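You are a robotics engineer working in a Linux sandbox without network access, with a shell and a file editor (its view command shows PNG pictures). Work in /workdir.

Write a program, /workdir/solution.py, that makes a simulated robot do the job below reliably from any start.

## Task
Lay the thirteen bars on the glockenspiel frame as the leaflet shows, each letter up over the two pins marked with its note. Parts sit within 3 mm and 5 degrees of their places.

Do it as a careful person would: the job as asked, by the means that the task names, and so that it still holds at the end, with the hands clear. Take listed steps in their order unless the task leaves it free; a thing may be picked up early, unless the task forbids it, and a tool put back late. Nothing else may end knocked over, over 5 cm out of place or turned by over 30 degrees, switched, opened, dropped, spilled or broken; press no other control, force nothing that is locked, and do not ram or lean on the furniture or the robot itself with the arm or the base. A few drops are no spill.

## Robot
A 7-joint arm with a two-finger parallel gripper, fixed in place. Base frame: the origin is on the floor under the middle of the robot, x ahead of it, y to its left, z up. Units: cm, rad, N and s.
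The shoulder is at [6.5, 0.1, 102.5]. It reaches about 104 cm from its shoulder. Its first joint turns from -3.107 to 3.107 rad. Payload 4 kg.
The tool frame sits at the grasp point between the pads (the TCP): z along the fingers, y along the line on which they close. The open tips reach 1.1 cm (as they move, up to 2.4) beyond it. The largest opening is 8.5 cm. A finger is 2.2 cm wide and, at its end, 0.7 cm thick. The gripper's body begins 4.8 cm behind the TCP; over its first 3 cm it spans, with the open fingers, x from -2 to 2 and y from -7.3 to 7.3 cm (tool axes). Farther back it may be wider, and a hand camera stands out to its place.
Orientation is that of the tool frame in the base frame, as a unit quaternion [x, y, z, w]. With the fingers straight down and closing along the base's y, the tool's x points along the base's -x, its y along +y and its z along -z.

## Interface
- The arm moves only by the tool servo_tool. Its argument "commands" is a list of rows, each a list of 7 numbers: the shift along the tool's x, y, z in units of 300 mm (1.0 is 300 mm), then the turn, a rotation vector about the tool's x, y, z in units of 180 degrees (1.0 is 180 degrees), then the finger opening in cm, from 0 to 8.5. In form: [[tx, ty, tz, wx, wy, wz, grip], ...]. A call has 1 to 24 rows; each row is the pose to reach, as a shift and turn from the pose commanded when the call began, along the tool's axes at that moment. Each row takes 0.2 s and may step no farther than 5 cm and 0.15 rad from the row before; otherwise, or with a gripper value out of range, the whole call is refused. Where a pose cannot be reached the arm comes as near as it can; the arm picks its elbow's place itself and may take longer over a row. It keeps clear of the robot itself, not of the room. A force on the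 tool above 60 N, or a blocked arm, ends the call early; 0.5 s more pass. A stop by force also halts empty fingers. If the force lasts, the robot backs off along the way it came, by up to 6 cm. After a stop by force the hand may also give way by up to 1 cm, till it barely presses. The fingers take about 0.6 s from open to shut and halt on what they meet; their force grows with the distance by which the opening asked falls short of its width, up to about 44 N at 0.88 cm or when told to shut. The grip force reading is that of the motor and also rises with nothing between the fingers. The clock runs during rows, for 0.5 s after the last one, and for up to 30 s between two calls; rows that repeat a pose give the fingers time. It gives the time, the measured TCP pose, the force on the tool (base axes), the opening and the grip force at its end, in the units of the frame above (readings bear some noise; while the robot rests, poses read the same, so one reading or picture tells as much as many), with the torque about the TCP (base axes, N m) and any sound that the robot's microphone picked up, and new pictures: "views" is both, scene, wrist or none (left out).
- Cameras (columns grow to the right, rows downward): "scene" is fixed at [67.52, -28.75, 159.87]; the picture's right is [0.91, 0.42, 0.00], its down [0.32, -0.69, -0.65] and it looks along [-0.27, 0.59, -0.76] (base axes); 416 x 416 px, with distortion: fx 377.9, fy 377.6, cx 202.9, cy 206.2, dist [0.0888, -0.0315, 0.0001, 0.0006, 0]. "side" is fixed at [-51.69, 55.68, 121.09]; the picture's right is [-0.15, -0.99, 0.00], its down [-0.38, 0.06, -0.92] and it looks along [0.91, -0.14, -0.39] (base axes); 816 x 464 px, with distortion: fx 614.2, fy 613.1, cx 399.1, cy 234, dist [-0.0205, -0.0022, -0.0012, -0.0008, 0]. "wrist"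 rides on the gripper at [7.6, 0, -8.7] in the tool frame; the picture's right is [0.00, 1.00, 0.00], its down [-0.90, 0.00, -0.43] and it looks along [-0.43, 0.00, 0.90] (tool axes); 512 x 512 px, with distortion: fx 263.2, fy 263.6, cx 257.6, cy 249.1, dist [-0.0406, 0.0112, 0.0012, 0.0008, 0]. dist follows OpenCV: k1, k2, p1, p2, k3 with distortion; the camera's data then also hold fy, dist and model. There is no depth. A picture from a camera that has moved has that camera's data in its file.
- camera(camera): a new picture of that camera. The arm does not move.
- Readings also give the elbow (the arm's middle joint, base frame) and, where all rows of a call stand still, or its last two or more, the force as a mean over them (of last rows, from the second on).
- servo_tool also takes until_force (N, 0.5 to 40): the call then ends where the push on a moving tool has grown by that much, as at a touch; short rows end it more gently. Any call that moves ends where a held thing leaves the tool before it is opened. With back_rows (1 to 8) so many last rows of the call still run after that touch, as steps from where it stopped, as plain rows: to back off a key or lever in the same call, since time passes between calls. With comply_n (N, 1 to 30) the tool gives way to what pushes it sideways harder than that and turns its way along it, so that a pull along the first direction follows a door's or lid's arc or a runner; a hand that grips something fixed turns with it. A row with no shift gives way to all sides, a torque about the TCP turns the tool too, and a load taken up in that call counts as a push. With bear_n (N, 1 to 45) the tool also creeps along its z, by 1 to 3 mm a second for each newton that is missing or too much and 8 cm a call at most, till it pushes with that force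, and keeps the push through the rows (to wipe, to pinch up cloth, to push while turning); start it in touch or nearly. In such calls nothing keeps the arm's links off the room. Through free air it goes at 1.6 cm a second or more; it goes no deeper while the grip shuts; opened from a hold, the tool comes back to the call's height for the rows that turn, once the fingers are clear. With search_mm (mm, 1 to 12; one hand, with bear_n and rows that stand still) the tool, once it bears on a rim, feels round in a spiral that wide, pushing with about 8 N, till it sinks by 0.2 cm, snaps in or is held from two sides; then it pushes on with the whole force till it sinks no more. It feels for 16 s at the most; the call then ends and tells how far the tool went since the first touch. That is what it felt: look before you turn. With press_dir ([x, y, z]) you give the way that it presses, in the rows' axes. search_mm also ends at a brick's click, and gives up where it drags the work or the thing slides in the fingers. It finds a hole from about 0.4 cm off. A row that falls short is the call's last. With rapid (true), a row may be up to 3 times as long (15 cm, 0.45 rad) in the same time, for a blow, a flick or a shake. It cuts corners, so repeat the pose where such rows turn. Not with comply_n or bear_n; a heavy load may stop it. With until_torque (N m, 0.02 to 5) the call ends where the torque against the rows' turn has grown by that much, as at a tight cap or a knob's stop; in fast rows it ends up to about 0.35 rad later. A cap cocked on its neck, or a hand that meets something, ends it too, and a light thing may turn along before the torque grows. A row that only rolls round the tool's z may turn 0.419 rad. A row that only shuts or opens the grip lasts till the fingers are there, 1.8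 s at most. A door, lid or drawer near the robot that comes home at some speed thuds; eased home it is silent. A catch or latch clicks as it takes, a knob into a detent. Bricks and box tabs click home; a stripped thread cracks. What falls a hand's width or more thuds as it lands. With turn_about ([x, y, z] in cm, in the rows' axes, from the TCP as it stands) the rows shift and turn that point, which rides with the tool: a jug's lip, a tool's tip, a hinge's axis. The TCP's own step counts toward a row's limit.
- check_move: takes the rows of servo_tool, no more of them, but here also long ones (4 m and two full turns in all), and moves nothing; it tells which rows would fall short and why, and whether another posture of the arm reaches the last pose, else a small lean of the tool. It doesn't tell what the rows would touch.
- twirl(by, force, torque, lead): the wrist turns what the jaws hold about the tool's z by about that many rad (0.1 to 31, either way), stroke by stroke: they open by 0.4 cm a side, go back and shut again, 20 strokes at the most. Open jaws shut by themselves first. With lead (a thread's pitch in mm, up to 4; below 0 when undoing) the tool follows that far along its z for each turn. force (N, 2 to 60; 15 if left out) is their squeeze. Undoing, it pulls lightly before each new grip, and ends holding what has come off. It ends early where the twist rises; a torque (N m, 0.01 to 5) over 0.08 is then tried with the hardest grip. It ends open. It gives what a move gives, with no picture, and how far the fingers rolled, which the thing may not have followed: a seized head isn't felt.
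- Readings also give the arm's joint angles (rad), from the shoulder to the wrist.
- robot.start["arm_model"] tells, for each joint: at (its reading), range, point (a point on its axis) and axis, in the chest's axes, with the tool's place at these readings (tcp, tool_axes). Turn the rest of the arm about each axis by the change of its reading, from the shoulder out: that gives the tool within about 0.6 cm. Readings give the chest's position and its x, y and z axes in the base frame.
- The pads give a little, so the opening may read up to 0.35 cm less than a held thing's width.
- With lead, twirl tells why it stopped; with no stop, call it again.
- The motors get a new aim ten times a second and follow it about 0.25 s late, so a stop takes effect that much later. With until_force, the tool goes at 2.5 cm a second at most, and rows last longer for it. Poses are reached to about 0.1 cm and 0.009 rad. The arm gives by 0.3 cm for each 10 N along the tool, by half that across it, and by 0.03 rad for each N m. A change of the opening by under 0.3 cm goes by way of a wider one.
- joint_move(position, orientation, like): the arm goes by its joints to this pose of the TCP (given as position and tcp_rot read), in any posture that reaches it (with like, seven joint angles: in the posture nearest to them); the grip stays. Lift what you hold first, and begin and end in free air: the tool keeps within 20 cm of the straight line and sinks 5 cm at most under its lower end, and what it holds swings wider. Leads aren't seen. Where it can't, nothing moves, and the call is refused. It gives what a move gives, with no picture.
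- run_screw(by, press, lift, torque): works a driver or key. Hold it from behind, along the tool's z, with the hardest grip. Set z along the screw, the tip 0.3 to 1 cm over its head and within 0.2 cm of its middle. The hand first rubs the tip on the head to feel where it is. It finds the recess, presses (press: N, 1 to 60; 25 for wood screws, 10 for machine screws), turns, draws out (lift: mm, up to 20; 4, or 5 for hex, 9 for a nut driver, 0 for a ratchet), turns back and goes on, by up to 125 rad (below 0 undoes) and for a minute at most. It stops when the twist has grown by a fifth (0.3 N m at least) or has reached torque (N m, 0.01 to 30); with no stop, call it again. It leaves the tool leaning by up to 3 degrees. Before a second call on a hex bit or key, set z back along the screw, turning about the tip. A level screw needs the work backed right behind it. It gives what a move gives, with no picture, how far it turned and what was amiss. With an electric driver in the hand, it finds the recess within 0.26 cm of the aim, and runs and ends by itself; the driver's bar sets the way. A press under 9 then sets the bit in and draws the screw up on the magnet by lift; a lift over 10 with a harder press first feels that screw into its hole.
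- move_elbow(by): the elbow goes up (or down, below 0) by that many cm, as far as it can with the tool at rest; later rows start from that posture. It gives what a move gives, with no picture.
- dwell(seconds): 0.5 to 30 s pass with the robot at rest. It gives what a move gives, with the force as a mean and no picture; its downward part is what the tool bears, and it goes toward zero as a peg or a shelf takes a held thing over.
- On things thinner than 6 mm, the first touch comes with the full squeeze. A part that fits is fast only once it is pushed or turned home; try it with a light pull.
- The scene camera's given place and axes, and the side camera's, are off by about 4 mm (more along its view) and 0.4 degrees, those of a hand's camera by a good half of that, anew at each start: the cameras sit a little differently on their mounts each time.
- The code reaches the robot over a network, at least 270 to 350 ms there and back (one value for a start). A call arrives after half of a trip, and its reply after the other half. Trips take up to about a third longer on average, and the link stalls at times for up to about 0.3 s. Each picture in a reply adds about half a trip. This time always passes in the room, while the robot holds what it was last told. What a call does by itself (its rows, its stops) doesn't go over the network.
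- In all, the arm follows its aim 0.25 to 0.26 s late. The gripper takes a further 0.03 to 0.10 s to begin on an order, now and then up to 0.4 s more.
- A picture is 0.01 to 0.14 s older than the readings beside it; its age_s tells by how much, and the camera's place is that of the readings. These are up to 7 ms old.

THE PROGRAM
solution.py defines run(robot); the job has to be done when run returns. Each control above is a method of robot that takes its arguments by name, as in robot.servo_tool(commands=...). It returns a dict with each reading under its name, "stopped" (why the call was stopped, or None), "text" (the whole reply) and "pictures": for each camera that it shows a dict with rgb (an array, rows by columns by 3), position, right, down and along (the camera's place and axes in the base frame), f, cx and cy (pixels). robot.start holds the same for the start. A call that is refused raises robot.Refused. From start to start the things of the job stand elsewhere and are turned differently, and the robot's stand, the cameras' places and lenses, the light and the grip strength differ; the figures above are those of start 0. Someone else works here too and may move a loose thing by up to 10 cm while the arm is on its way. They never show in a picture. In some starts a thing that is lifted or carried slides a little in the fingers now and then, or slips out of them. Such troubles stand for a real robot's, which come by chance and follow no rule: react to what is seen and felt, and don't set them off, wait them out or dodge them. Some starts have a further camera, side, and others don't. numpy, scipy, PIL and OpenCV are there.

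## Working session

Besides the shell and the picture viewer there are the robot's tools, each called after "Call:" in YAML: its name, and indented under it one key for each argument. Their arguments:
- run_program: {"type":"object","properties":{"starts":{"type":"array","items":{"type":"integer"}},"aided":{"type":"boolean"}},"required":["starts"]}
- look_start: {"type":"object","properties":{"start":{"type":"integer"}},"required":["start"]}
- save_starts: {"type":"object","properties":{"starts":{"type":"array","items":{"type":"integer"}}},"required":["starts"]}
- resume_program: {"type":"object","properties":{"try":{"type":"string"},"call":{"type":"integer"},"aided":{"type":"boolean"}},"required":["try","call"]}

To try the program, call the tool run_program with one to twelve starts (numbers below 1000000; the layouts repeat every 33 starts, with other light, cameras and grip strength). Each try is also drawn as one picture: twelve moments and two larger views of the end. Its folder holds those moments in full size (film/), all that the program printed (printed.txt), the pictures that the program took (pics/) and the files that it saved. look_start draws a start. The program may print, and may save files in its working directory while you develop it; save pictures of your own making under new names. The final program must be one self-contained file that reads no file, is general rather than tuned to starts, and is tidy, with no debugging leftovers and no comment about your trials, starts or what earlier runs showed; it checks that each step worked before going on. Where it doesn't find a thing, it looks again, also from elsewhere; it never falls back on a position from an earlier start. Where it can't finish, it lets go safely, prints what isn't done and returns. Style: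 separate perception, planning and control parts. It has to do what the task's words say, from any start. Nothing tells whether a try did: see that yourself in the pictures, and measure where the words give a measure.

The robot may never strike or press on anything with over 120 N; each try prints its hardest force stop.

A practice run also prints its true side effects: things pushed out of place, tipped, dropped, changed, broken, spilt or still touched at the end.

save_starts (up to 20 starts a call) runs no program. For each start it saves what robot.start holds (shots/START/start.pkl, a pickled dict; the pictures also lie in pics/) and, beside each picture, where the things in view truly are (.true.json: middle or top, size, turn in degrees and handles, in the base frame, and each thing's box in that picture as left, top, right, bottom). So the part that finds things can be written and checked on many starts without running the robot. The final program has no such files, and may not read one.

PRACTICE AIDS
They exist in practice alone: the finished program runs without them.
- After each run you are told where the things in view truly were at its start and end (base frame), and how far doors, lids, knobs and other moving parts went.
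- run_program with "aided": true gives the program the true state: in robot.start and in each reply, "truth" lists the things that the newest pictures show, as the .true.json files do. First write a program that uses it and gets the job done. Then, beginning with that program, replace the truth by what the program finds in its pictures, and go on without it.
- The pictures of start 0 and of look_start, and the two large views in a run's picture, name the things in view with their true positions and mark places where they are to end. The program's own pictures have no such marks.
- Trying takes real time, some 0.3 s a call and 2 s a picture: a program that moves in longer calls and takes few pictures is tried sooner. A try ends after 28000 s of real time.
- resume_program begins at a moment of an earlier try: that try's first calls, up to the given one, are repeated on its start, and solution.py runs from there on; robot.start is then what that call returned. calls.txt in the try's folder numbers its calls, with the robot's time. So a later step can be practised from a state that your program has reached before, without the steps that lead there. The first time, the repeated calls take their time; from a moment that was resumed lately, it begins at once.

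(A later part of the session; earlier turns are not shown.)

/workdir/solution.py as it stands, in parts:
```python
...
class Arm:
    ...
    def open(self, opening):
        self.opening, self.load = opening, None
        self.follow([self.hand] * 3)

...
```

Call:
run_program:
  starts: [56,1001,2016,3011,4007,5000,6021,7013]
  aided: true

```text
start 56: the program ran to its end; ended at 380 s after 182 calls; force stops 0; side effects: none; picture: runs/030_start56/film.png
truly, at the start (base frame, cm): natural note bar middle [5.5, 61.5, 77.9], turned -42.0 degrees; sharp note bar middle [11.8, 56.6, 77.9], turned -41.0 degrees; natural note bar middle [61.7, 8.7, 77.9], turned -43.0 degrees; sharp note bar middle [47.8, 21.4, 77.9], turned -42.0 degrees; natural note bar middle [-0.5, 66.9, 77.9], turned -42.0 degrees; natural note bar middle [51.6, 18.6, 77.9], turned -45.0 degrees; sharp note bar middle [17.8, 51.2, 77.9], turned -39.0 degrees; natural note bar middle [8.8, 59.2, 77.9], turned -38.0 degrees; sharp note bar middle [58.3, 12.0, 77.9], turned -46.0 degrees; natural note bar middle [44.4, 24.7, 77.9], turned -45.0 degrees; sharp note bar middle [2.6, 64.3, 77.9], turned -39.0 degrees; natural note bar middle [54.9, 15.3, 77.9], turned -42.0 degrees; natural note bar middle [14.7, 53.8, 77.9], turned -42.0 degrees; bar rest middle [8.8, 59.2, 76.8], turned -40.0 degrees
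truly, at the end (base frame, cm): natural note bar middle [27.5, 49.4, 78.8], turned -44.0 degrees; sharp note bar middle [36.6, 56.5, 78.8], turned -45.0 degrees; natural note bar middle [29.7, 47.6, 78.8], turned -45.0 degrees; sharp note bar middle [38.4, 54.2, 78.8], turned -46.0 degrees; natural note bar middle [32.0, 45.7, 78.8], turned -45.0 degrees; natural note bar middle [34.1, 43.7, 78.8], turned -45.0 degrees; sharp note bar middle [42.2, 49.9, 78.8], turned -45.0 degrees; natural note bar middle [36.3, 41.9, 78.8], turned -45.0 degrees; sharp note bar middle [44.0, 47.6, 78.8], turned -45.0 degrees; natural note bar middle [38.6, 40.1, 78.8], turned -45.0 degrees; sharp note bar middle [45.9, 45.4, 78.8], turned -45.0 degrees; natural note bar middle [40.7, 38.2, 78.8], turned -45.0 degrees; natural note bar middle [42.8, 36.2, 78.8], turned -45.0 degrees; glockenspiel frame middle [38.7, 46.3, 77.9], turned -45.0 degrees; drive pedal footswitch middle [57.2, 33.9, 80.6], slid to -0.0 (shut 0.0, open 0.2); drive gain knob middle [61.1, 40.2, 80.3], turned to 135.0 degrees (shut 0.0, open 270.0)
truly, parts that move: drive pedal footswitch slides from 0 (shut) to 2 (open) mm: -0 at the start, -0 to -0 on the way, -0 at the end; drive gain knob turns from 0 (shut) to 270 (open) degrees: 135 at the start, 135 to 135 on the way, 135 at the end; echo pedal footswitch slides from 0 (shut) to 2 (open) mm: -0 at the start, -0 to -0 on the way, -0 at the end; metronome switch turns from -12 (shut) to 12 (open) degrees: -12 at the start, -12 to -12 on the way, -12 at the end; tempo dial turns from 0 (shut) to 270 (open) degrees: 67.5 at the start, 67.5 to 67.5 on the way, 67.5 at the end
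All thirteen bars lie on their pins.

start 1001: the program ran to its end; ended at 361 s after 165 calls; force stops 0; side effects: none; picture: runs/030_start1001/film.png
truly, at the start (base frame, cm): natural note bar middle [20.5, 68.4, 77.9], turned -44.0 degrees; sharp note bar middle [26.8, 63.3, 77.9], turned -42.0 degrees; natural note bar middle [72.9, 11.5, 77.9], turned -51.0 degrees; sharp note bar middle [60.8, 25.9, 77.9], turned -50.0 degrees; natural note bar middle [14.7, 74.0, 77.9], turned -44.0 degrees; natural note bar middle [64.2, 22.6, 77.9], turned -53.0 degrees; sharp note bar middle [32.6, 57.8, 77.9], turned -41.0 degrees; natural note bar middle [23.8, 66.0, 77.9], turned -39.0 degrees; sharp note bar middle [70.0, 15.2, 77.9], turned -54.0 degrees; natural note bar middle [57.9, 29.6, 77.9], turned -53.0 degrees; sharp note bar middle [17.7, 71.3, 77.9], turned -41.0 degrees; natural note bar middle [67.1, 18.9, 77.9], turned -50.0 degrees; natural note bar middle [29.6, 60.4, 77.9], turned -44.0 degrees; glockenspiel frame middle [53.0, 53.0, 77.9], turned -45.0 degrees; bar rest middle [23.8, 66.0, 76.8], turned -41.0 degrees
truly, at the end (base frame, cm): natural note bar middle [41.5, 56.5, 78.8], turned -45.0 degrees; sharp note bar middle [50.7, 63.6, 78.8], turned -45.0 degrees; natural note bar middle [43.7, 54.7, 78.8], turned -45.0 degrees; sharp note bar middle [52.5, 61.1, 78.8], turned -45.0 degrees; natural note bar middle [46.0, 52.9, 78.8], turned -45.0 degrees; natural note bar middle [48.1, 50.9, 78.8], turned -45.0 degrees; sharp note bar middle [56.2, 56.9, 78.8], turned -45.0 degrees; natural note bar middle [50.2, 49.0, 78.8], turned -45.0 degrees; sharp note bar middle [58.0, 54.6, 78.8], turned -45.0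 degrees; natural note bar middle [52.5, 47.1, 78.8], turned -45.0 degrees; sharp note bar middle [59.9, 52.3, 78.8], turned -45.0 degrees; natural note bar middle [54.7, 45.2, 78.8], turned -45.0 degrees; natural note bar middle [56.9, 43.1, 78.8], turned -46.0 degrees; glockenspiel frame middle [52.7, 53.4, 77.9], turned -45.0 degrees; drive pedal footswitch middle [71.4, 40.9, 80.6], slid to -0.0 (shut 0.0, open 0.2); drive gain knob middle [75.2, 47.2, 80.3], turned to 135.0 degrees (shut 0.0, open 270.0)
truly, parts that move: drive pedal footswitch slides from 0 (shut) to 2 (open) mm: -0 at the start, -0 to -0 on the way, -0 at the end; drive gain knob turns from 0 (shut) to 270 (open) degrees: 135 at the start, 135 to 135 on the way, 135 at the end; echo pedal footswitch slides from 0 (shut) to 2 (open) mm: -0 at the start, -0 to -0 on the way, -0 at the end; tempo dial turns from 0 (shut) to 270 (open) degrees: 67.5 at the start, 67.5 to 67.5 on the way, 67.5 at the end; metronome switch turns from -12 (shut) to 12 (open) degrees: -12 at the start, -12 to -12 on the way, -12 at the end
All thirteen bars lie on their pins.

start 2016: the program ran to its end; ended at 366 s after 170 calls; force stops 0; side effects: none; picture: runs/030_start2016/film.png
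truly, at the start (base frame, cm): natural note bar middle [16.0, 65.8, 77.9], turned -48.0 degrees; sharp note bar middle [21.8, 60.2, 77.9], turned -47.0 degrees; natural note bar middle [74.0, 9.8, 77.9], turned -45.0 degrees; sharp note bar middle [60.5, 22.9, 77.9], turned -44.0 degrees; natural note bar middle [10.7, 71.8, 77.9], turned -48.0 degrees; natural note bar middle [64.2, 19.9, 77.9], turned -47.0 degrees; sharp note bar middle [27.2, 54.1, 77.9], turned -45.0 degrees; natural note bar middle [19.1, 63.1, 77.9], turned -44.0 degrees; sharp note bar middle [70.8, 13.2, 77.9], turned -48.0 degrees; natural note bar middle [57.2, 26.2, 77.9], turned -46.0 degrees; sharp note bar middle [13.5, 68.9, 77.9], turned -45.0 degrees; natural note bar middle [67.5, 16.5, 77.9], turned -44.0 degrees; natural note bar middle [24.4, 57.1, 77.9], turned -48.0 degrees; glockenspiel frame middle [49.5, 49.5, 77.9], turned -45.0 degrees; bar rest middle [19.1, 63.1, 76.8], turned -46.0 degrees
truly, at the end (base frame, cm): natural note bar middle [37.9, 53.0, 78.8], turned -45.0 degrees; sharp note bar middle [47.2, 59.9, 78.8], turned -46.0 degrees; natural note bar middle [40.1, 51.1, 78.8], turned -46.0 degrees; sharp note bar middle [49.0, 57.6, 78.8], turned -46.0 degrees; natural note bar middle [42.4, 49.4, 78.8], turned -45.0 degrees; natural note bar middle [44.5, 47.4, 78.8], turned -45.0 degrees; sharp note bar middle [52.7, 53.3, 78.8], turned -46.0 degrees; natural note bar middle [46.7, 45.4, 78.8], turned -46.0 degrees; sharp note bar middle [54.5, 51.1, 78.8], turned -46.0 degrees; natural note bar middle [49.1, 43.5, 78.8], turned -45.0 degrees; sharp note bar middle [56.4, 48.7, 78.8], turned -46.0 degrees; natural note bar middle [51.1, 41.7, 78.8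], turned -46.0 degrees; natural note bar middle [53.4, 39.7, 78.8], turned -46.0 degrees; glockenspiel frame middle [49.2, 49.8, 77.9], turned -46.0 degrees; drive pedal footswitch middle [67.8, 37.4, 80.6], slid to -0.0 (shut 0.0, open 0.2); drive gain knob middle [71.7, 43.7, 80.3], turned to 135.0 degrees (shut 0.0, open 270.0)
truly, parts that move: drive pedal footswitch slides from 0 (shut) to 2 (open) mm: -0 at the start, -0 to -0 on the way, -0 at the end; drive gain knob turns from 0 (shut) to 270 (open) degrees: 135 at the start, 135 to 135 on the way, 135 at the end; echo pedal footswitch slides from 0 (shut) to 2 (open) mm: -0 at the start, -0 to -0 on the way, -0 at the end; metronome switch turns from -12 (shut) to 12 (open) degrees: -12 at the start, -12 to -12 on the way, -12 at the end; tempo dial turns from 0 (shut) to 270 (open) degrees: 67.5 at the start, 67.5 to 67.5 on the way, 67.5 at the end
All thirteen bars lie on their pins.

start 3011: the program ran to its end; ended at 349 s after 162 calls; force stops 0; side effects: none; picture: runs/030_start3011/film.png
truly, at the start (base frame, cm): natural note bar middle [12.6, 52.2, 77.9], turned -45.0 degrees; sharp note bar middle [18.7, 46.9, 77.9], turned -44.0 degrees; natural note bar middle [73.6, -5.2, 77.9], turned -37.0 degrees; sharp note bar middle [58.3, 5.8, 77.9], turned -35.0 degrees; natural note bar middle [6.9, 57.9, 77.9], turned -45.0 degrees; natural note bar middle [62.4, 3.4, 77.9], turned -38.0 degrees; sharp note bar middle [24.4, 41.2, 77.9], turned -42.0 degrees; natural note bar middle [15.8, 49.6, 77.9], turned -41.0 degrees; sharp note bar middle [69.9, -2.4, 77.9], turned -40.0 degrees; natural note bar middle [54.6, 8.6, 77.9], turned -38.0 degrees; sharp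 note bar middle [9.9, 55.1, 77.9], turned -42.0 degrees; natural note bar middle [66.1, 0.5, 77.9], turned -35.0 degrees; natural note bar middle [21.4, 43.9, 77.9], turned -45.0 degrees; bar rest middle [15.8, 49.6, 76.8], turned -43.0 degrees; glockenspiel frame middle [49.5, 35.4, 77.9], turned -45.0 degrees; tempo dial middle [33.2, 63.3, 79.5], turned to 67.5 degrees (shut 0.0, open 270.0)
truly, at the end (base frame, cm): natural note bar middle [38.1, 38.6, 78.8], turned -45.0 degrees; sharp note bar middle [47.2, 45.7, 78.8], turned -45.0 degrees; natural note bar middle [40.4, 36.8, 78.8], turned -45.0 degrees; sharp note bar middle [49.1, 43.4, 78.8], turned -46.0 degrees; natural note bar middle [42.6, 35.0, 78.8], turned -45.0 degrees; natural note bar middle [44.8, 32.9, 78.8], turned -45.0 degrees; sharp note bar middle [52.9, 39.0, 78.8], turned -45.0 degrees; natural note bar middle [47.1, 31.1, 78.8], turned -45.0 degrees; sharp note bar middle [54.6, 36.8, 78.8], turned -45.0 degrees; natural note bar middle [49.2, 29.3, 78.8], turned -45.0 degrees; sharp note bar middle [56.6, 34.5, 78.8], turned -45.0 degrees; natural note bar middle [51.4, 27.5, 78.8], turned -45.0 degrees; natural note bar middle [53.8, 25.4, 78.8], turned -45.0 degrees; glockenspiel frame middle [49.4, 35.5, 77.9], turned -45.0 degrees; drive pedal footswitch middle [67.8, 23.3, 80.6], slid to -0.0 (shut 0.0, open 0.2); drive gain knob middle [71.7, 29.6, 80.3], turned to 135.0 degrees (shut 0.0, open 270.0)
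truly, parts that move: tempo dial turns from 0 (shut) to 270 (open) degrees: 67.5 at the start, 67.5 to 67.5 on the way, 67.5 at the end; drive pedal footswitch slides from 0 (shut) to 2 (open) mm: -0 at the start, -0 to -0 on the way, -0 at the end; metronome switch turns from -12 (shut) to 12 (open) degrees: -12 at the start, -12 to -12 on the way, -12 at the end; echo pedal footswitch slides from 0 (shut) to 2 (open) mm: -0 at the start, -0 to -0 on the way, -0 at the end; drive gain knob turns from 0 (shut) to 270 (open) degrees: 135 at the start, 135 to 135 on the way, 135 at the end
All thirteen bars lie on their pins.

start 4007: the program ran to its end; ended at 363 s after 165 calls; force stops 0; side effects: none; picture: runs/030_start4007/film.png
truly, at the start (base frame, cm): natural note bar middle [8.6, 64.8, 77.9], turned -50.0 degrees; sharp note bar middle [14.3, 59.0, 77.9], turned -49.0 degrees; natural note bar middle [69.5, 8.3, 77.9], turned -31.0 degrees; sharp note bar middle [53.2, 17.6, 77.9], turned -29.0 degrees; natural note bar middle [3.5, 71.0, 77.9], turned -50.0 degrees; natural note bar middle [57.5, 15.7, 77.9], turned -32.0 degrees; sharp note bar middle [19.5, 52.9, 77.9], turned -47.0 degrees; natural note bar middle [11.6, 62.0, 77.9], turned -46.0 degrees; sharp note bar middle [65.5, 10.8, 77.9], turned -34.0 degrees; natural note bar middle [49.1, 20.1, 77.9], turned -32.0 degrees; sharp note bar middle [6.2, 68.0, 77.9], turned -47.0 degrees; natural note bar middle [61.5, 13.2, 77.9], turned -29.0 degrees; natural note bar middle [16.8, 55.9, 77.9], turned -50.0 degrees; glockenspiel frame middle [42.4, 49.5, 77.9], turned -45.0 degrees; drive pedal footswitch middle [60.7, 37.4, 80.6], slid to -0.0 (shut 0.0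, open 0.2); drive pedal middle [63.3, 39.9, 77.8], turned -45.0 degrees
truly, at the end (base frame, cm): natural note bar middle [30.8, 53.0, 78.8], turned -45.0 degrees; sharp note bar middle [40.0, 60.0, 78.8], turned -45.0 degrees; natural note bar middle [33.1, 51.2, 78.8], turned -45.0 degrees; sharp note bar middle [41.8, 57.6, 78.8], turned -46.0 degrees; natural note bar middle [35.4, 49.3, 78.8], turned -45.0 degrees; natural note bar middle [37.5, 47.4, 78.8], turned -45.0 degrees; sharp note bar middle [45.6, 53.3, 78.8], turned -45.0 degrees; natural note bar middle [39.7, 45.6, 78.8], turned -45.0 degrees; sharp note bar middle [47.4, 51.1, 78.8], turned -45.0 degrees; natural note bar middle [41.9, 43.6, 78.8], turned -45.0 degrees; sharp note bar middle [49.4, 48.8, 78.8], turned -46.0 degrees; natural note bar middle [44.1, 41.7, 78.8], turned -45.0 degrees; natural note bar middle [46.3, 39.6, 78.8], turned -46.0 degrees; glockenspiel frame middle [42.1, 49.8, 77.9], turned -45.0 degrees; drive pedal footswitch middle [60.7, 37.4, 80.6], slid to -0.0 (shut 0.0, open 0.2); drive gain knob middle [64.6, 43.7, 80.3], turned to 135.0 degrees (shut 0.0, open 270.0)
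truly, parts that move: drive pedal footswitch slides from 0 (shut) to 2 (open) mm: -0 at the start, -0 to -0 on the way, -0 at the end; drive gain knob turns from 0 (shut) to 270 (open) degrees: 135 at the start, 135 to 135 on the way, 135 at the end; echo pedal footswitch slides from 0 (shut) to 2 (open) mm: -0 at the start, -0 to -0 on the way, -0 at the end; metronome switch turns from -12 (shut) to 12 (open) degrees: -12 at the start, -12 to -12 on the way, -12 at the end; tempo dial turns from 0 (shut) to 270 (open) degrees: 67.5 at the start, 67.5 to 67.5 on the way, 67.5 at the end
All thirteen bars lie on their pins.

start 5000: the program ran to its end; ended at 362 s after 166 calls; force stops 0; side effects: none; picture: runs/030_start5000/film.png
truly, at the start (base frame, cm): natural note bar middle [10.4, 58.9, 77.9], turned -57.0 degrees; sharp note bar middle [15.3, 52.4, 77.9], turned -55.0 degrees; natural note bar middle [70.7, 2.2, 77.9], turned -36.0 degrees; sharp note bar middle [55.3, 13.0, 77.9], turned -35.0 degrees; natural note bar middle [6.0, 65.6, 77.9], turned -57.0 degrees; natural note bar middle [59.4, 10.6, 77.9], turned -38.0 degrees; sharp note bar middle [19.7, 45.7, 77.9], turned -54.0 degrees; natural note bar middle [13.0, 55.7, 77.9], turned -52.0 degrees; sharp note bar middle [67.0, 5.0, 77.9], turned -39.0 degrees; natural note bar middle [51.5, 15.8, 77.9], turned -38.0 degrees; sharp note bar middle [8.3, 62.3, 77.9], turned -54.0 degrees; natural note bar middle [63.2, 7.8, 77.9], turned -35.0 degrees; natural note bar middle [17.4, 49.0, 77.9], turned -57.0 degrees; bar rest middle [13.0, 55.7, 76.8], turned -55.0 degrees; tempo dial middle [26.1, 70.4, 79.5], turned to 67.5 degrees (shut 0.0, open 270.0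); glockenspiel frame middle [42.4, 42.4, 77.9], turned -45.0 degrees
truly, at the end (base frame, cm): natural note bar middle [31.0, 45.9, 78.8], turned -45.0 degrees; sharp note bar middle [40.1, 52.8, 78.8], turned -45.0 degrees; natural note bar middle [33.1, 43.9, 78.8], turned -45.0 degrees; sharp note bar middle [42.0, 50.4, 78.8], turned -45.0 degrees; natural note bar middle [35.6, 42.1, 78.8], turned -45.0 degrees; natural note bar middle [37.5, 40.2, 78.8], turned -45.0 degrees; sharp note bar middle [45.7, 46.1, 78.8], turned -45.0 degrees; natural note bar middle [39.8, 38.3, 78.8], turned -45.0 degrees; sharp note bar middle [47.5, 43.8, 78.8], turned -45.0 degrees; natural note bar middle [41.9, 36.3, 78.8], turned -45.0 degrees; sharp note bar middle [49.4, 41.5, 78.8], turned -46.0 degrees; natural note bar middle [44.2, 34.5, 78.8], turned -45.0 degrees; natural note bar middle [46.4, 32.4, 78.8], turned -46.0 degrees; glockenspiel frame middle [42.2, 42.6, 77.9], turned -45.0 degrees; drive pedal footswitch middle [60.7, 30.3, 80.6], slid to -0.0 (shut 0.0, open 0.2); drive gain knob middle [64.6, 36.6, 80.3], turned to 135.0 degrees (shut 0.0, open 270.0)
truly, parts that move: tempo dial turns from 0 (shut) to 270 (open) degrees: 67.5 at the start, 67.5 to 67.5 on the way, 67.5 at the end; drive pedal footswitch slides from 0 (shut) to 2 (open) mm: -0 at the start, -0 to -0 on the way, -0 at the end; drive gain knob turns from 0 (shut) to 270 (open) degrees: 135 at the start, 135 to 135 on the way, 135 at the end; metronome switch turns from -12 (shut) to 12 (open) degrees: -12 at the start, -12 to -12 on the way, -12 at the end; echo pedal footswitch slides from 0 (shut) to 2 (open) mm: -0 at the start, -0 to -0 on the way, -0 at the end
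All thirteen bars lie on their pins.

start 6021: the program ran to its end; ended at 360 s after 161 calls; force stops 0; side effects: none; picture: runs/030_start6021/film.png
truly, at the start (base frame, cm): natural note bar middle [25.2, 67.4, 77.9], turned -45.0 degrees; sharp note bar middle [31.3, 62.2, 77.9], turned -43.0 degrees; natural note bar middle [75.9, 8.1, 77.9], turned -52.0 degrees; sharp note bar middle [64.1, 22.8, 77.9], turned -51.0 degrees; natural note bar middle [19.4, 73.1, 77.9], turned -45.0 degrees; natural note bar middle [67.4, 19.4, 77.9], turned -54.0 degrees; sharp note bar middle [37.0, 56.5, 77.9], turned -42.0 degrees; natural note bar middle [28.3, 64.9, 77.9], turned -40.0 degrees; sharp note bar middle [73.0, 11.9, 77.9], turned -55.0 degrees; natural note bar middle [61.2, 26.5, 77.9], turned -54.0 degrees; sharp note bar middle [22.4, 70.4, 77.9], turned -42.0 degrees; natural note bar middle [70.2, 15.6, 77.9], turned -51.0 degrees; natural note bar middle [34.1, 59.3, 77.9], turned -45.0 degrees; glockenspiel frame middle [56.6, 49.5, 77.9], turned -45.0 degrees
truly, at the end (base frame, cm): natural note bar middle [45.1, 52.8, 78.8], turned -45.0 degrees; sharp note bar middle [54.2, 59.9, 78.8], turned -45.0 degrees; natural note bar middle [47.4, 51.1, 78.8], turned -45.0 degrees; sharp note bar middle [56.1, 57.5, 78.8], turned -45.0 degrees; natural note bar middle [49.6, 49.2, 78.8], turned -45.0 degrees; natural note bar middle [51.7, 47.2, 78.8], turned -45.0 degrees; sharp note bar middle [59.8, 53.2, 78.8], turned -45.0 degrees; natural note bar middle [54.0, 45.4, 78.8], turned -45.0 degrees; sharp note bar middle [61.7, 51.0, 78.8], turned -45.0 degrees; natural note bar middle [56.2, 43.5, 78.8], turned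 -45.0 degrees; sharp note bar middle [63.7, 48.7, 78.8], turned -46.0 degrees; natural note bar middle [58.4, 41.5, 78.8], turned -47.0 degrees; natural note bar middle [60.7, 39.6, 78.8], turned -45.0 degrees; glockenspiel frame middle [56.4, 49.7, 77.9], turned -45.0 degrees; drive pedal footswitch middle [74.9, 37.4, 80.6], slid to -0.0 (shut 0.0, open 0.2); drive gain knob middle [78.8, 43.7, 80.3], turned to 135.0 degrees (shut 0.0, open 270.0)
truly, parts that move: drive pedal footswitch slides from 0 (shut) to 2 (open) mm: -0 at the start, -0 to -0 on the way, -0 at the end; drive gain knob turns from 0 (shut) to 270 (open) degrees: 135 at the start, 135 to 135 on the way, 135 at the end; echo pedal footswitch slides from 0 (shut) to 2 (open) mm: -0 at the start, -0 to -0 on the way, -0 at the end; metronome switch turns from -12 (shut) to 12 (open) degrees: -12 at the start, -12 to -12 on the way, -12 at the end; tempo dial turns from 0 (shut) to 270 (open) degrees: 67.5 at the start, 67.5 to 67.5 on the way, 67.5 at the end
All thirteen bars lie on their pins.

start 7013: the program ran to its end; ended at 367 s after 164 calls; force stops 0; side effects: none; picture: runs/030_start7013/film.png
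truly, at the start (base frame, cm): natural note bar middle [10.4, 58.9, 77.9], turned -57.0 degrees; sharp note bar middle [15.3, 52.4, 77.9], turned -55.0 degrees; natural note bar middle [70.7, 2.2, 77.9], turned -36.0 degrees; sharp note bar middle [55.3, 13.0, 77.9], turned -35.0 degrees; natural note bar middle [6.0, 65.6, 77.9], turned -57.0 degrees; natural note bar middle [59.4, 10.6, 77.9], turned -38.0 degrees; sharp note bar middle [19.7, 45.7, 77.9], turned -54.0 degrees; natural note bar middle [13.0, 55.7, 77.9], turned -52.0 degrees; sharp note bar middle [67.0, 5.0, 77.9], turned -39.0 degrees; natural note bar middle [51.5, 15.8, 77.9], turned -38.0 degrees; sharp note bar middle [8.3, 62.3, 77.9], turned -54.0 degrees; natural note bar middle [63.2, 7.8, 77.9], turned -35.0 degrees; natural note bar middle [17.4, 49.0, 77.9], turned -57.0 degrees; bar rest middle [13.0, 55.7, 76.8], turned -55.0 degrees; tempo dial middle [26.1, 70.4, 79.5], turned to 67.5 degrees (shut 0.0, open 270.0); metronome switch middle [21.7, 73.3, 79.2], turned to -12.0 degrees (shut -12.0, open 12.0)
truly, at the end (base frame, cm): natural note bar middle [31.0, 45.7, 78.8], turned -45.0 degrees; sharp note bar middle [40.1, 52.7, 78.8], turned -46.0 degrees; natural note bar middle [33.3, 43.9, 78.8], turned -45.0 degrees; sharp note bar middle [41.9, 50.5, 78.8], turned -45.0 degrees; natural note bar middle [35.5, 42.1, 78.8], turned -45.0 degrees; natural note bar middle [37.6, 40.2, 78.8], turned -45.0 degrees; sharp note bar middle [45.7, 46.2, 78.8], turned -45.0 degrees; natural note bar middle [39.7, 38.2, 78.8], turned -45.0 degrees; sharp note bar middle [47.5, 43.8, 78.8], turned -45.0 degrees; natural note bar middle [42.0, 36.5, 78.8], turned -45.0 degrees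; sharp note bar middle [49.4, 41.7, 78.8], turned -45.0 degrees; natural note bar middle [44.3, 34.5, 78.8], turned -45.0 degrees; natural note bar middle [46.3, 32.5, 78.8], turned -46.0 degrees; glockenspiel frame middle [42.2, 42.6, 77.9], turned -45.0 degrees; drive pedal footswitch middle [60.7, 30.3, 80.6], slid to -0.0 (shut 0.0, open 0.2); drive gain knob middle [64.6, 36.6, 80.3], turned to 135.0 degrees (shut 0.0, open 270.0)
truly, parts that move: tempo dial turns from 0 (shut) to 270 (open) degrees: 67.5 at the start, 67.5 to 67.5 on the way, 67.5 at the end; metronome switch turns from -12 (shut) to 12 (open) degrees: -12 at the start, -12 to -12 on the way, -12 at the end; drive pedal footswitch slides from 0 (shut) to 2 (open) mm: -0 at the start, -0 to -0 on the way, -0 at the end; drive gain knob turns from 0 (shut) to 270 (open) degrees: 135 at the start, 135 to 135 on the way, 135 at the end; echo pedal footswitch slides from 0 (shut) to 2 (open) mm: -0 at the start, -0 to -0 on the way, -0 at the end
All thirteen bars lie on their pins.
```

```bash
cd /workdir && cat dev/build.sh && dev/build.sh && wc -l solution.py && awk 'length>120' solution.py | head && diff solution.py dev/final_v4.py; python -c "import ast;ast.parse(open('solution.py').read())"; grep -n "open(\|truth\|pickle\|imwrite\|np.save" solution.py
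```

```text
#!/bin/bash
cd /workdir; cat src/p*.py > solution.py; for f in "$@"; do cat dev/$f.py >> solution.py; done; python -c "import solution" && wc -l solution.py
1462 solution.py
1462 solution.py
994,997c994,995
<     def has_met_something(self):
<         """Whether the last move ended in a touch.  A halt to keep clear of the robot's own body is none."""
<         stop = self.reply["stopped"]
<         return bool(stop and "near the robot" not in stop) or np.linalg.norm(self.reply["force"]) > 6
---
>     def is_held_up(self):
>         return bool(self.reply["stopped"]) or np.linalg.norm(self.reply["force"]) > 6
1016c1014
<         """Goes through free air, on again if it halts without a touch, and checks that the hand arrived."""
---
>         """Goes through free air, and checks that the hand arrived."""
1018,1029c1016,1020
<         for _ in range(2):
<             poses = self.path(waypoints, step)
<             self.follow(poses + [goal] * look, look)
<             if self.is_at(goal, 0.6):
<                 return
<             if self.has_met_something():
<                 raise Setback("the hand met something on its way")
<             near = [index for index, pose in enumerate(poses) if self.is_at(pose, step + 1)]
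<             if not near:
<                 break
<             waypoints = poses[near[-1]:] + [goal]
<         raise Setback("the hand did not arrive")
---
>         self.follow(self.path(waypoints, step) + [goal] * look, look)
>         if not self.is_at(goal, 0.6) and self.is_at(goal, 2.0) and not self.is_held_up():
>             self.follow(self.path([goal], step) + [goal], look)
>         if not self.is_at(goal, 0.6):
>             raise Setback("the hand met something on its way" if self.is_held_up() else "the hand did not arrive")
1040:    def open(self, opening):
1300:                self.arm.open(BAR_WIDTH + 0.25)
1323:        self.arm.open(opening)
1345:        self.arm.open(BAR_WIDTH + 1.5)
1354:        self.arm.open(0.0)
1379:            self.arm.open(min(self.arm.reply["finger_gap"] + 0.4, WIDE_OPEN))
```

```bash
cd /workdir && ls runs | tail -12; cat dev/show.sh; for d in runs/030_*; do echo == $d; head -c 1500 $d/printed.txt | head -5; done | head -60
```

```text
026_start23
027_start23
028_start23
029_start23
030_start1001
030_start2016
030_start3011
030_start4007
030_start5000
030_start56
030_start6021
030_start7013
#!/bin/bash
# brief view of a run's log: only what is out of the ordinary
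python3 - "$@" <<'P'
import sys,re
for r in sys.argv[1:]:
    print('==',r); L=open(f'/workdir/runs/{r}/log.txt').read().split('\n'); hot=0
    for l in L:
        m=re.search(r'err \[\s*(\S+)\s+(\S+)\s+(\S+?)\s*\] (\S+) tilt (\S+)',l)
        bad=m and (max(abs(float(m[k])) for k in (1,2,3))>0.35 or float(m[5])>5 or 'up-' in l)
        key=re.search(r'INJECT|PRINT|FAILED|Traceback|Error|drag|flip|set_down|bare_place|None\)|False\)|follow_bar.*None|cpu|find_bars',l)
        if 'INJECT' in l or 'PRINT' in l: hot=3
        if bad or key or (hot and re.search('grasp|search_frame|STOP',l)):
            print(l[:150]); hot-=bool(hot and 'grasp' in l)
P
== runs/030_start1001
All thirteen bars lie on their pins.
== runs/030_start2016
All thirteen bars lie on their pins.
== runs/030_start3011
All thirteen bars lie on their pins.
== runs/030_start4007
All thirteen bars lie on their pins.
== runs/030_start5000
All thirteen bars lie on their pins.
== runs/030_start56
All thirteen bars lie on their pins.
== runs/030_start6021
All thirteen bars lie on their pins.
== runs/030_start7013
All thirteen bars lie on their pins.
```

```bash
cd /workdir && for d in runs/030_*; do echo $d $(wc -l < $d/calls.txt); done; dev/show.sh 030_start56 030_start1001 030_start2016 030_start3011 030_start4007 030_start5000 030_start6021 030_start7013 | head -80
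```

```text
runs/030_start1001 165
runs/030_start2016 170
runs/030_start3011 162
runs/030_start4007 165
runs/030_start5000 166
runs/030_start56 182
runs/030_start6021 161
runs/030_start7013 164
== 030_start56
#9 find_bars -> 
#13 find_bars -> 
PRINT All thirteen bars lie on their pins.
cpu 20.369977501
== 030_start1001
#8 find_bars -> 
#11 find_bars -> 
PRINT All thirteen bars lie on their pins.
cpu 19.320150929
== 030_start2016
#9 find_bars -> 
#12 find_bars -> 
PRINT All thirteen bars lie on their pins.
cpu 19.657056607
== 030_start3011
#9 find_bars -> 
#12 find_bars -> 
PRINT All thirteen bars lie on their pins.
cpu 19.709765389999998
== 030_start4007
#9 find_bars -> 
#12 find_bars -> 
#163 follow_bar D# -> D# [41.73 57.33 79.16] h44 up1.00 o0.53 l0.85 | err [-0.07 -0.27  0.36] -0 tilt 0 t=357
PRINT All thirteen bars lie on their pins.
cpu 20.034141769
== 030_start5000
#9 find_bars -> 
#12 find_bars -> 
PRINT All thirteen bars lie on their pins.
cpu 19.964313798
== 030_start6021
#9 find_bars -> 
#12 find_bars -> 
PRINT All thirteen bars lie on their pins.
cpu 21.677406371
== 030_start7013
#9 find_bars -> 
#12 find_bars -> 
PRINT All thirteen bars lie on their pins.
cpu 21.589466714
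```

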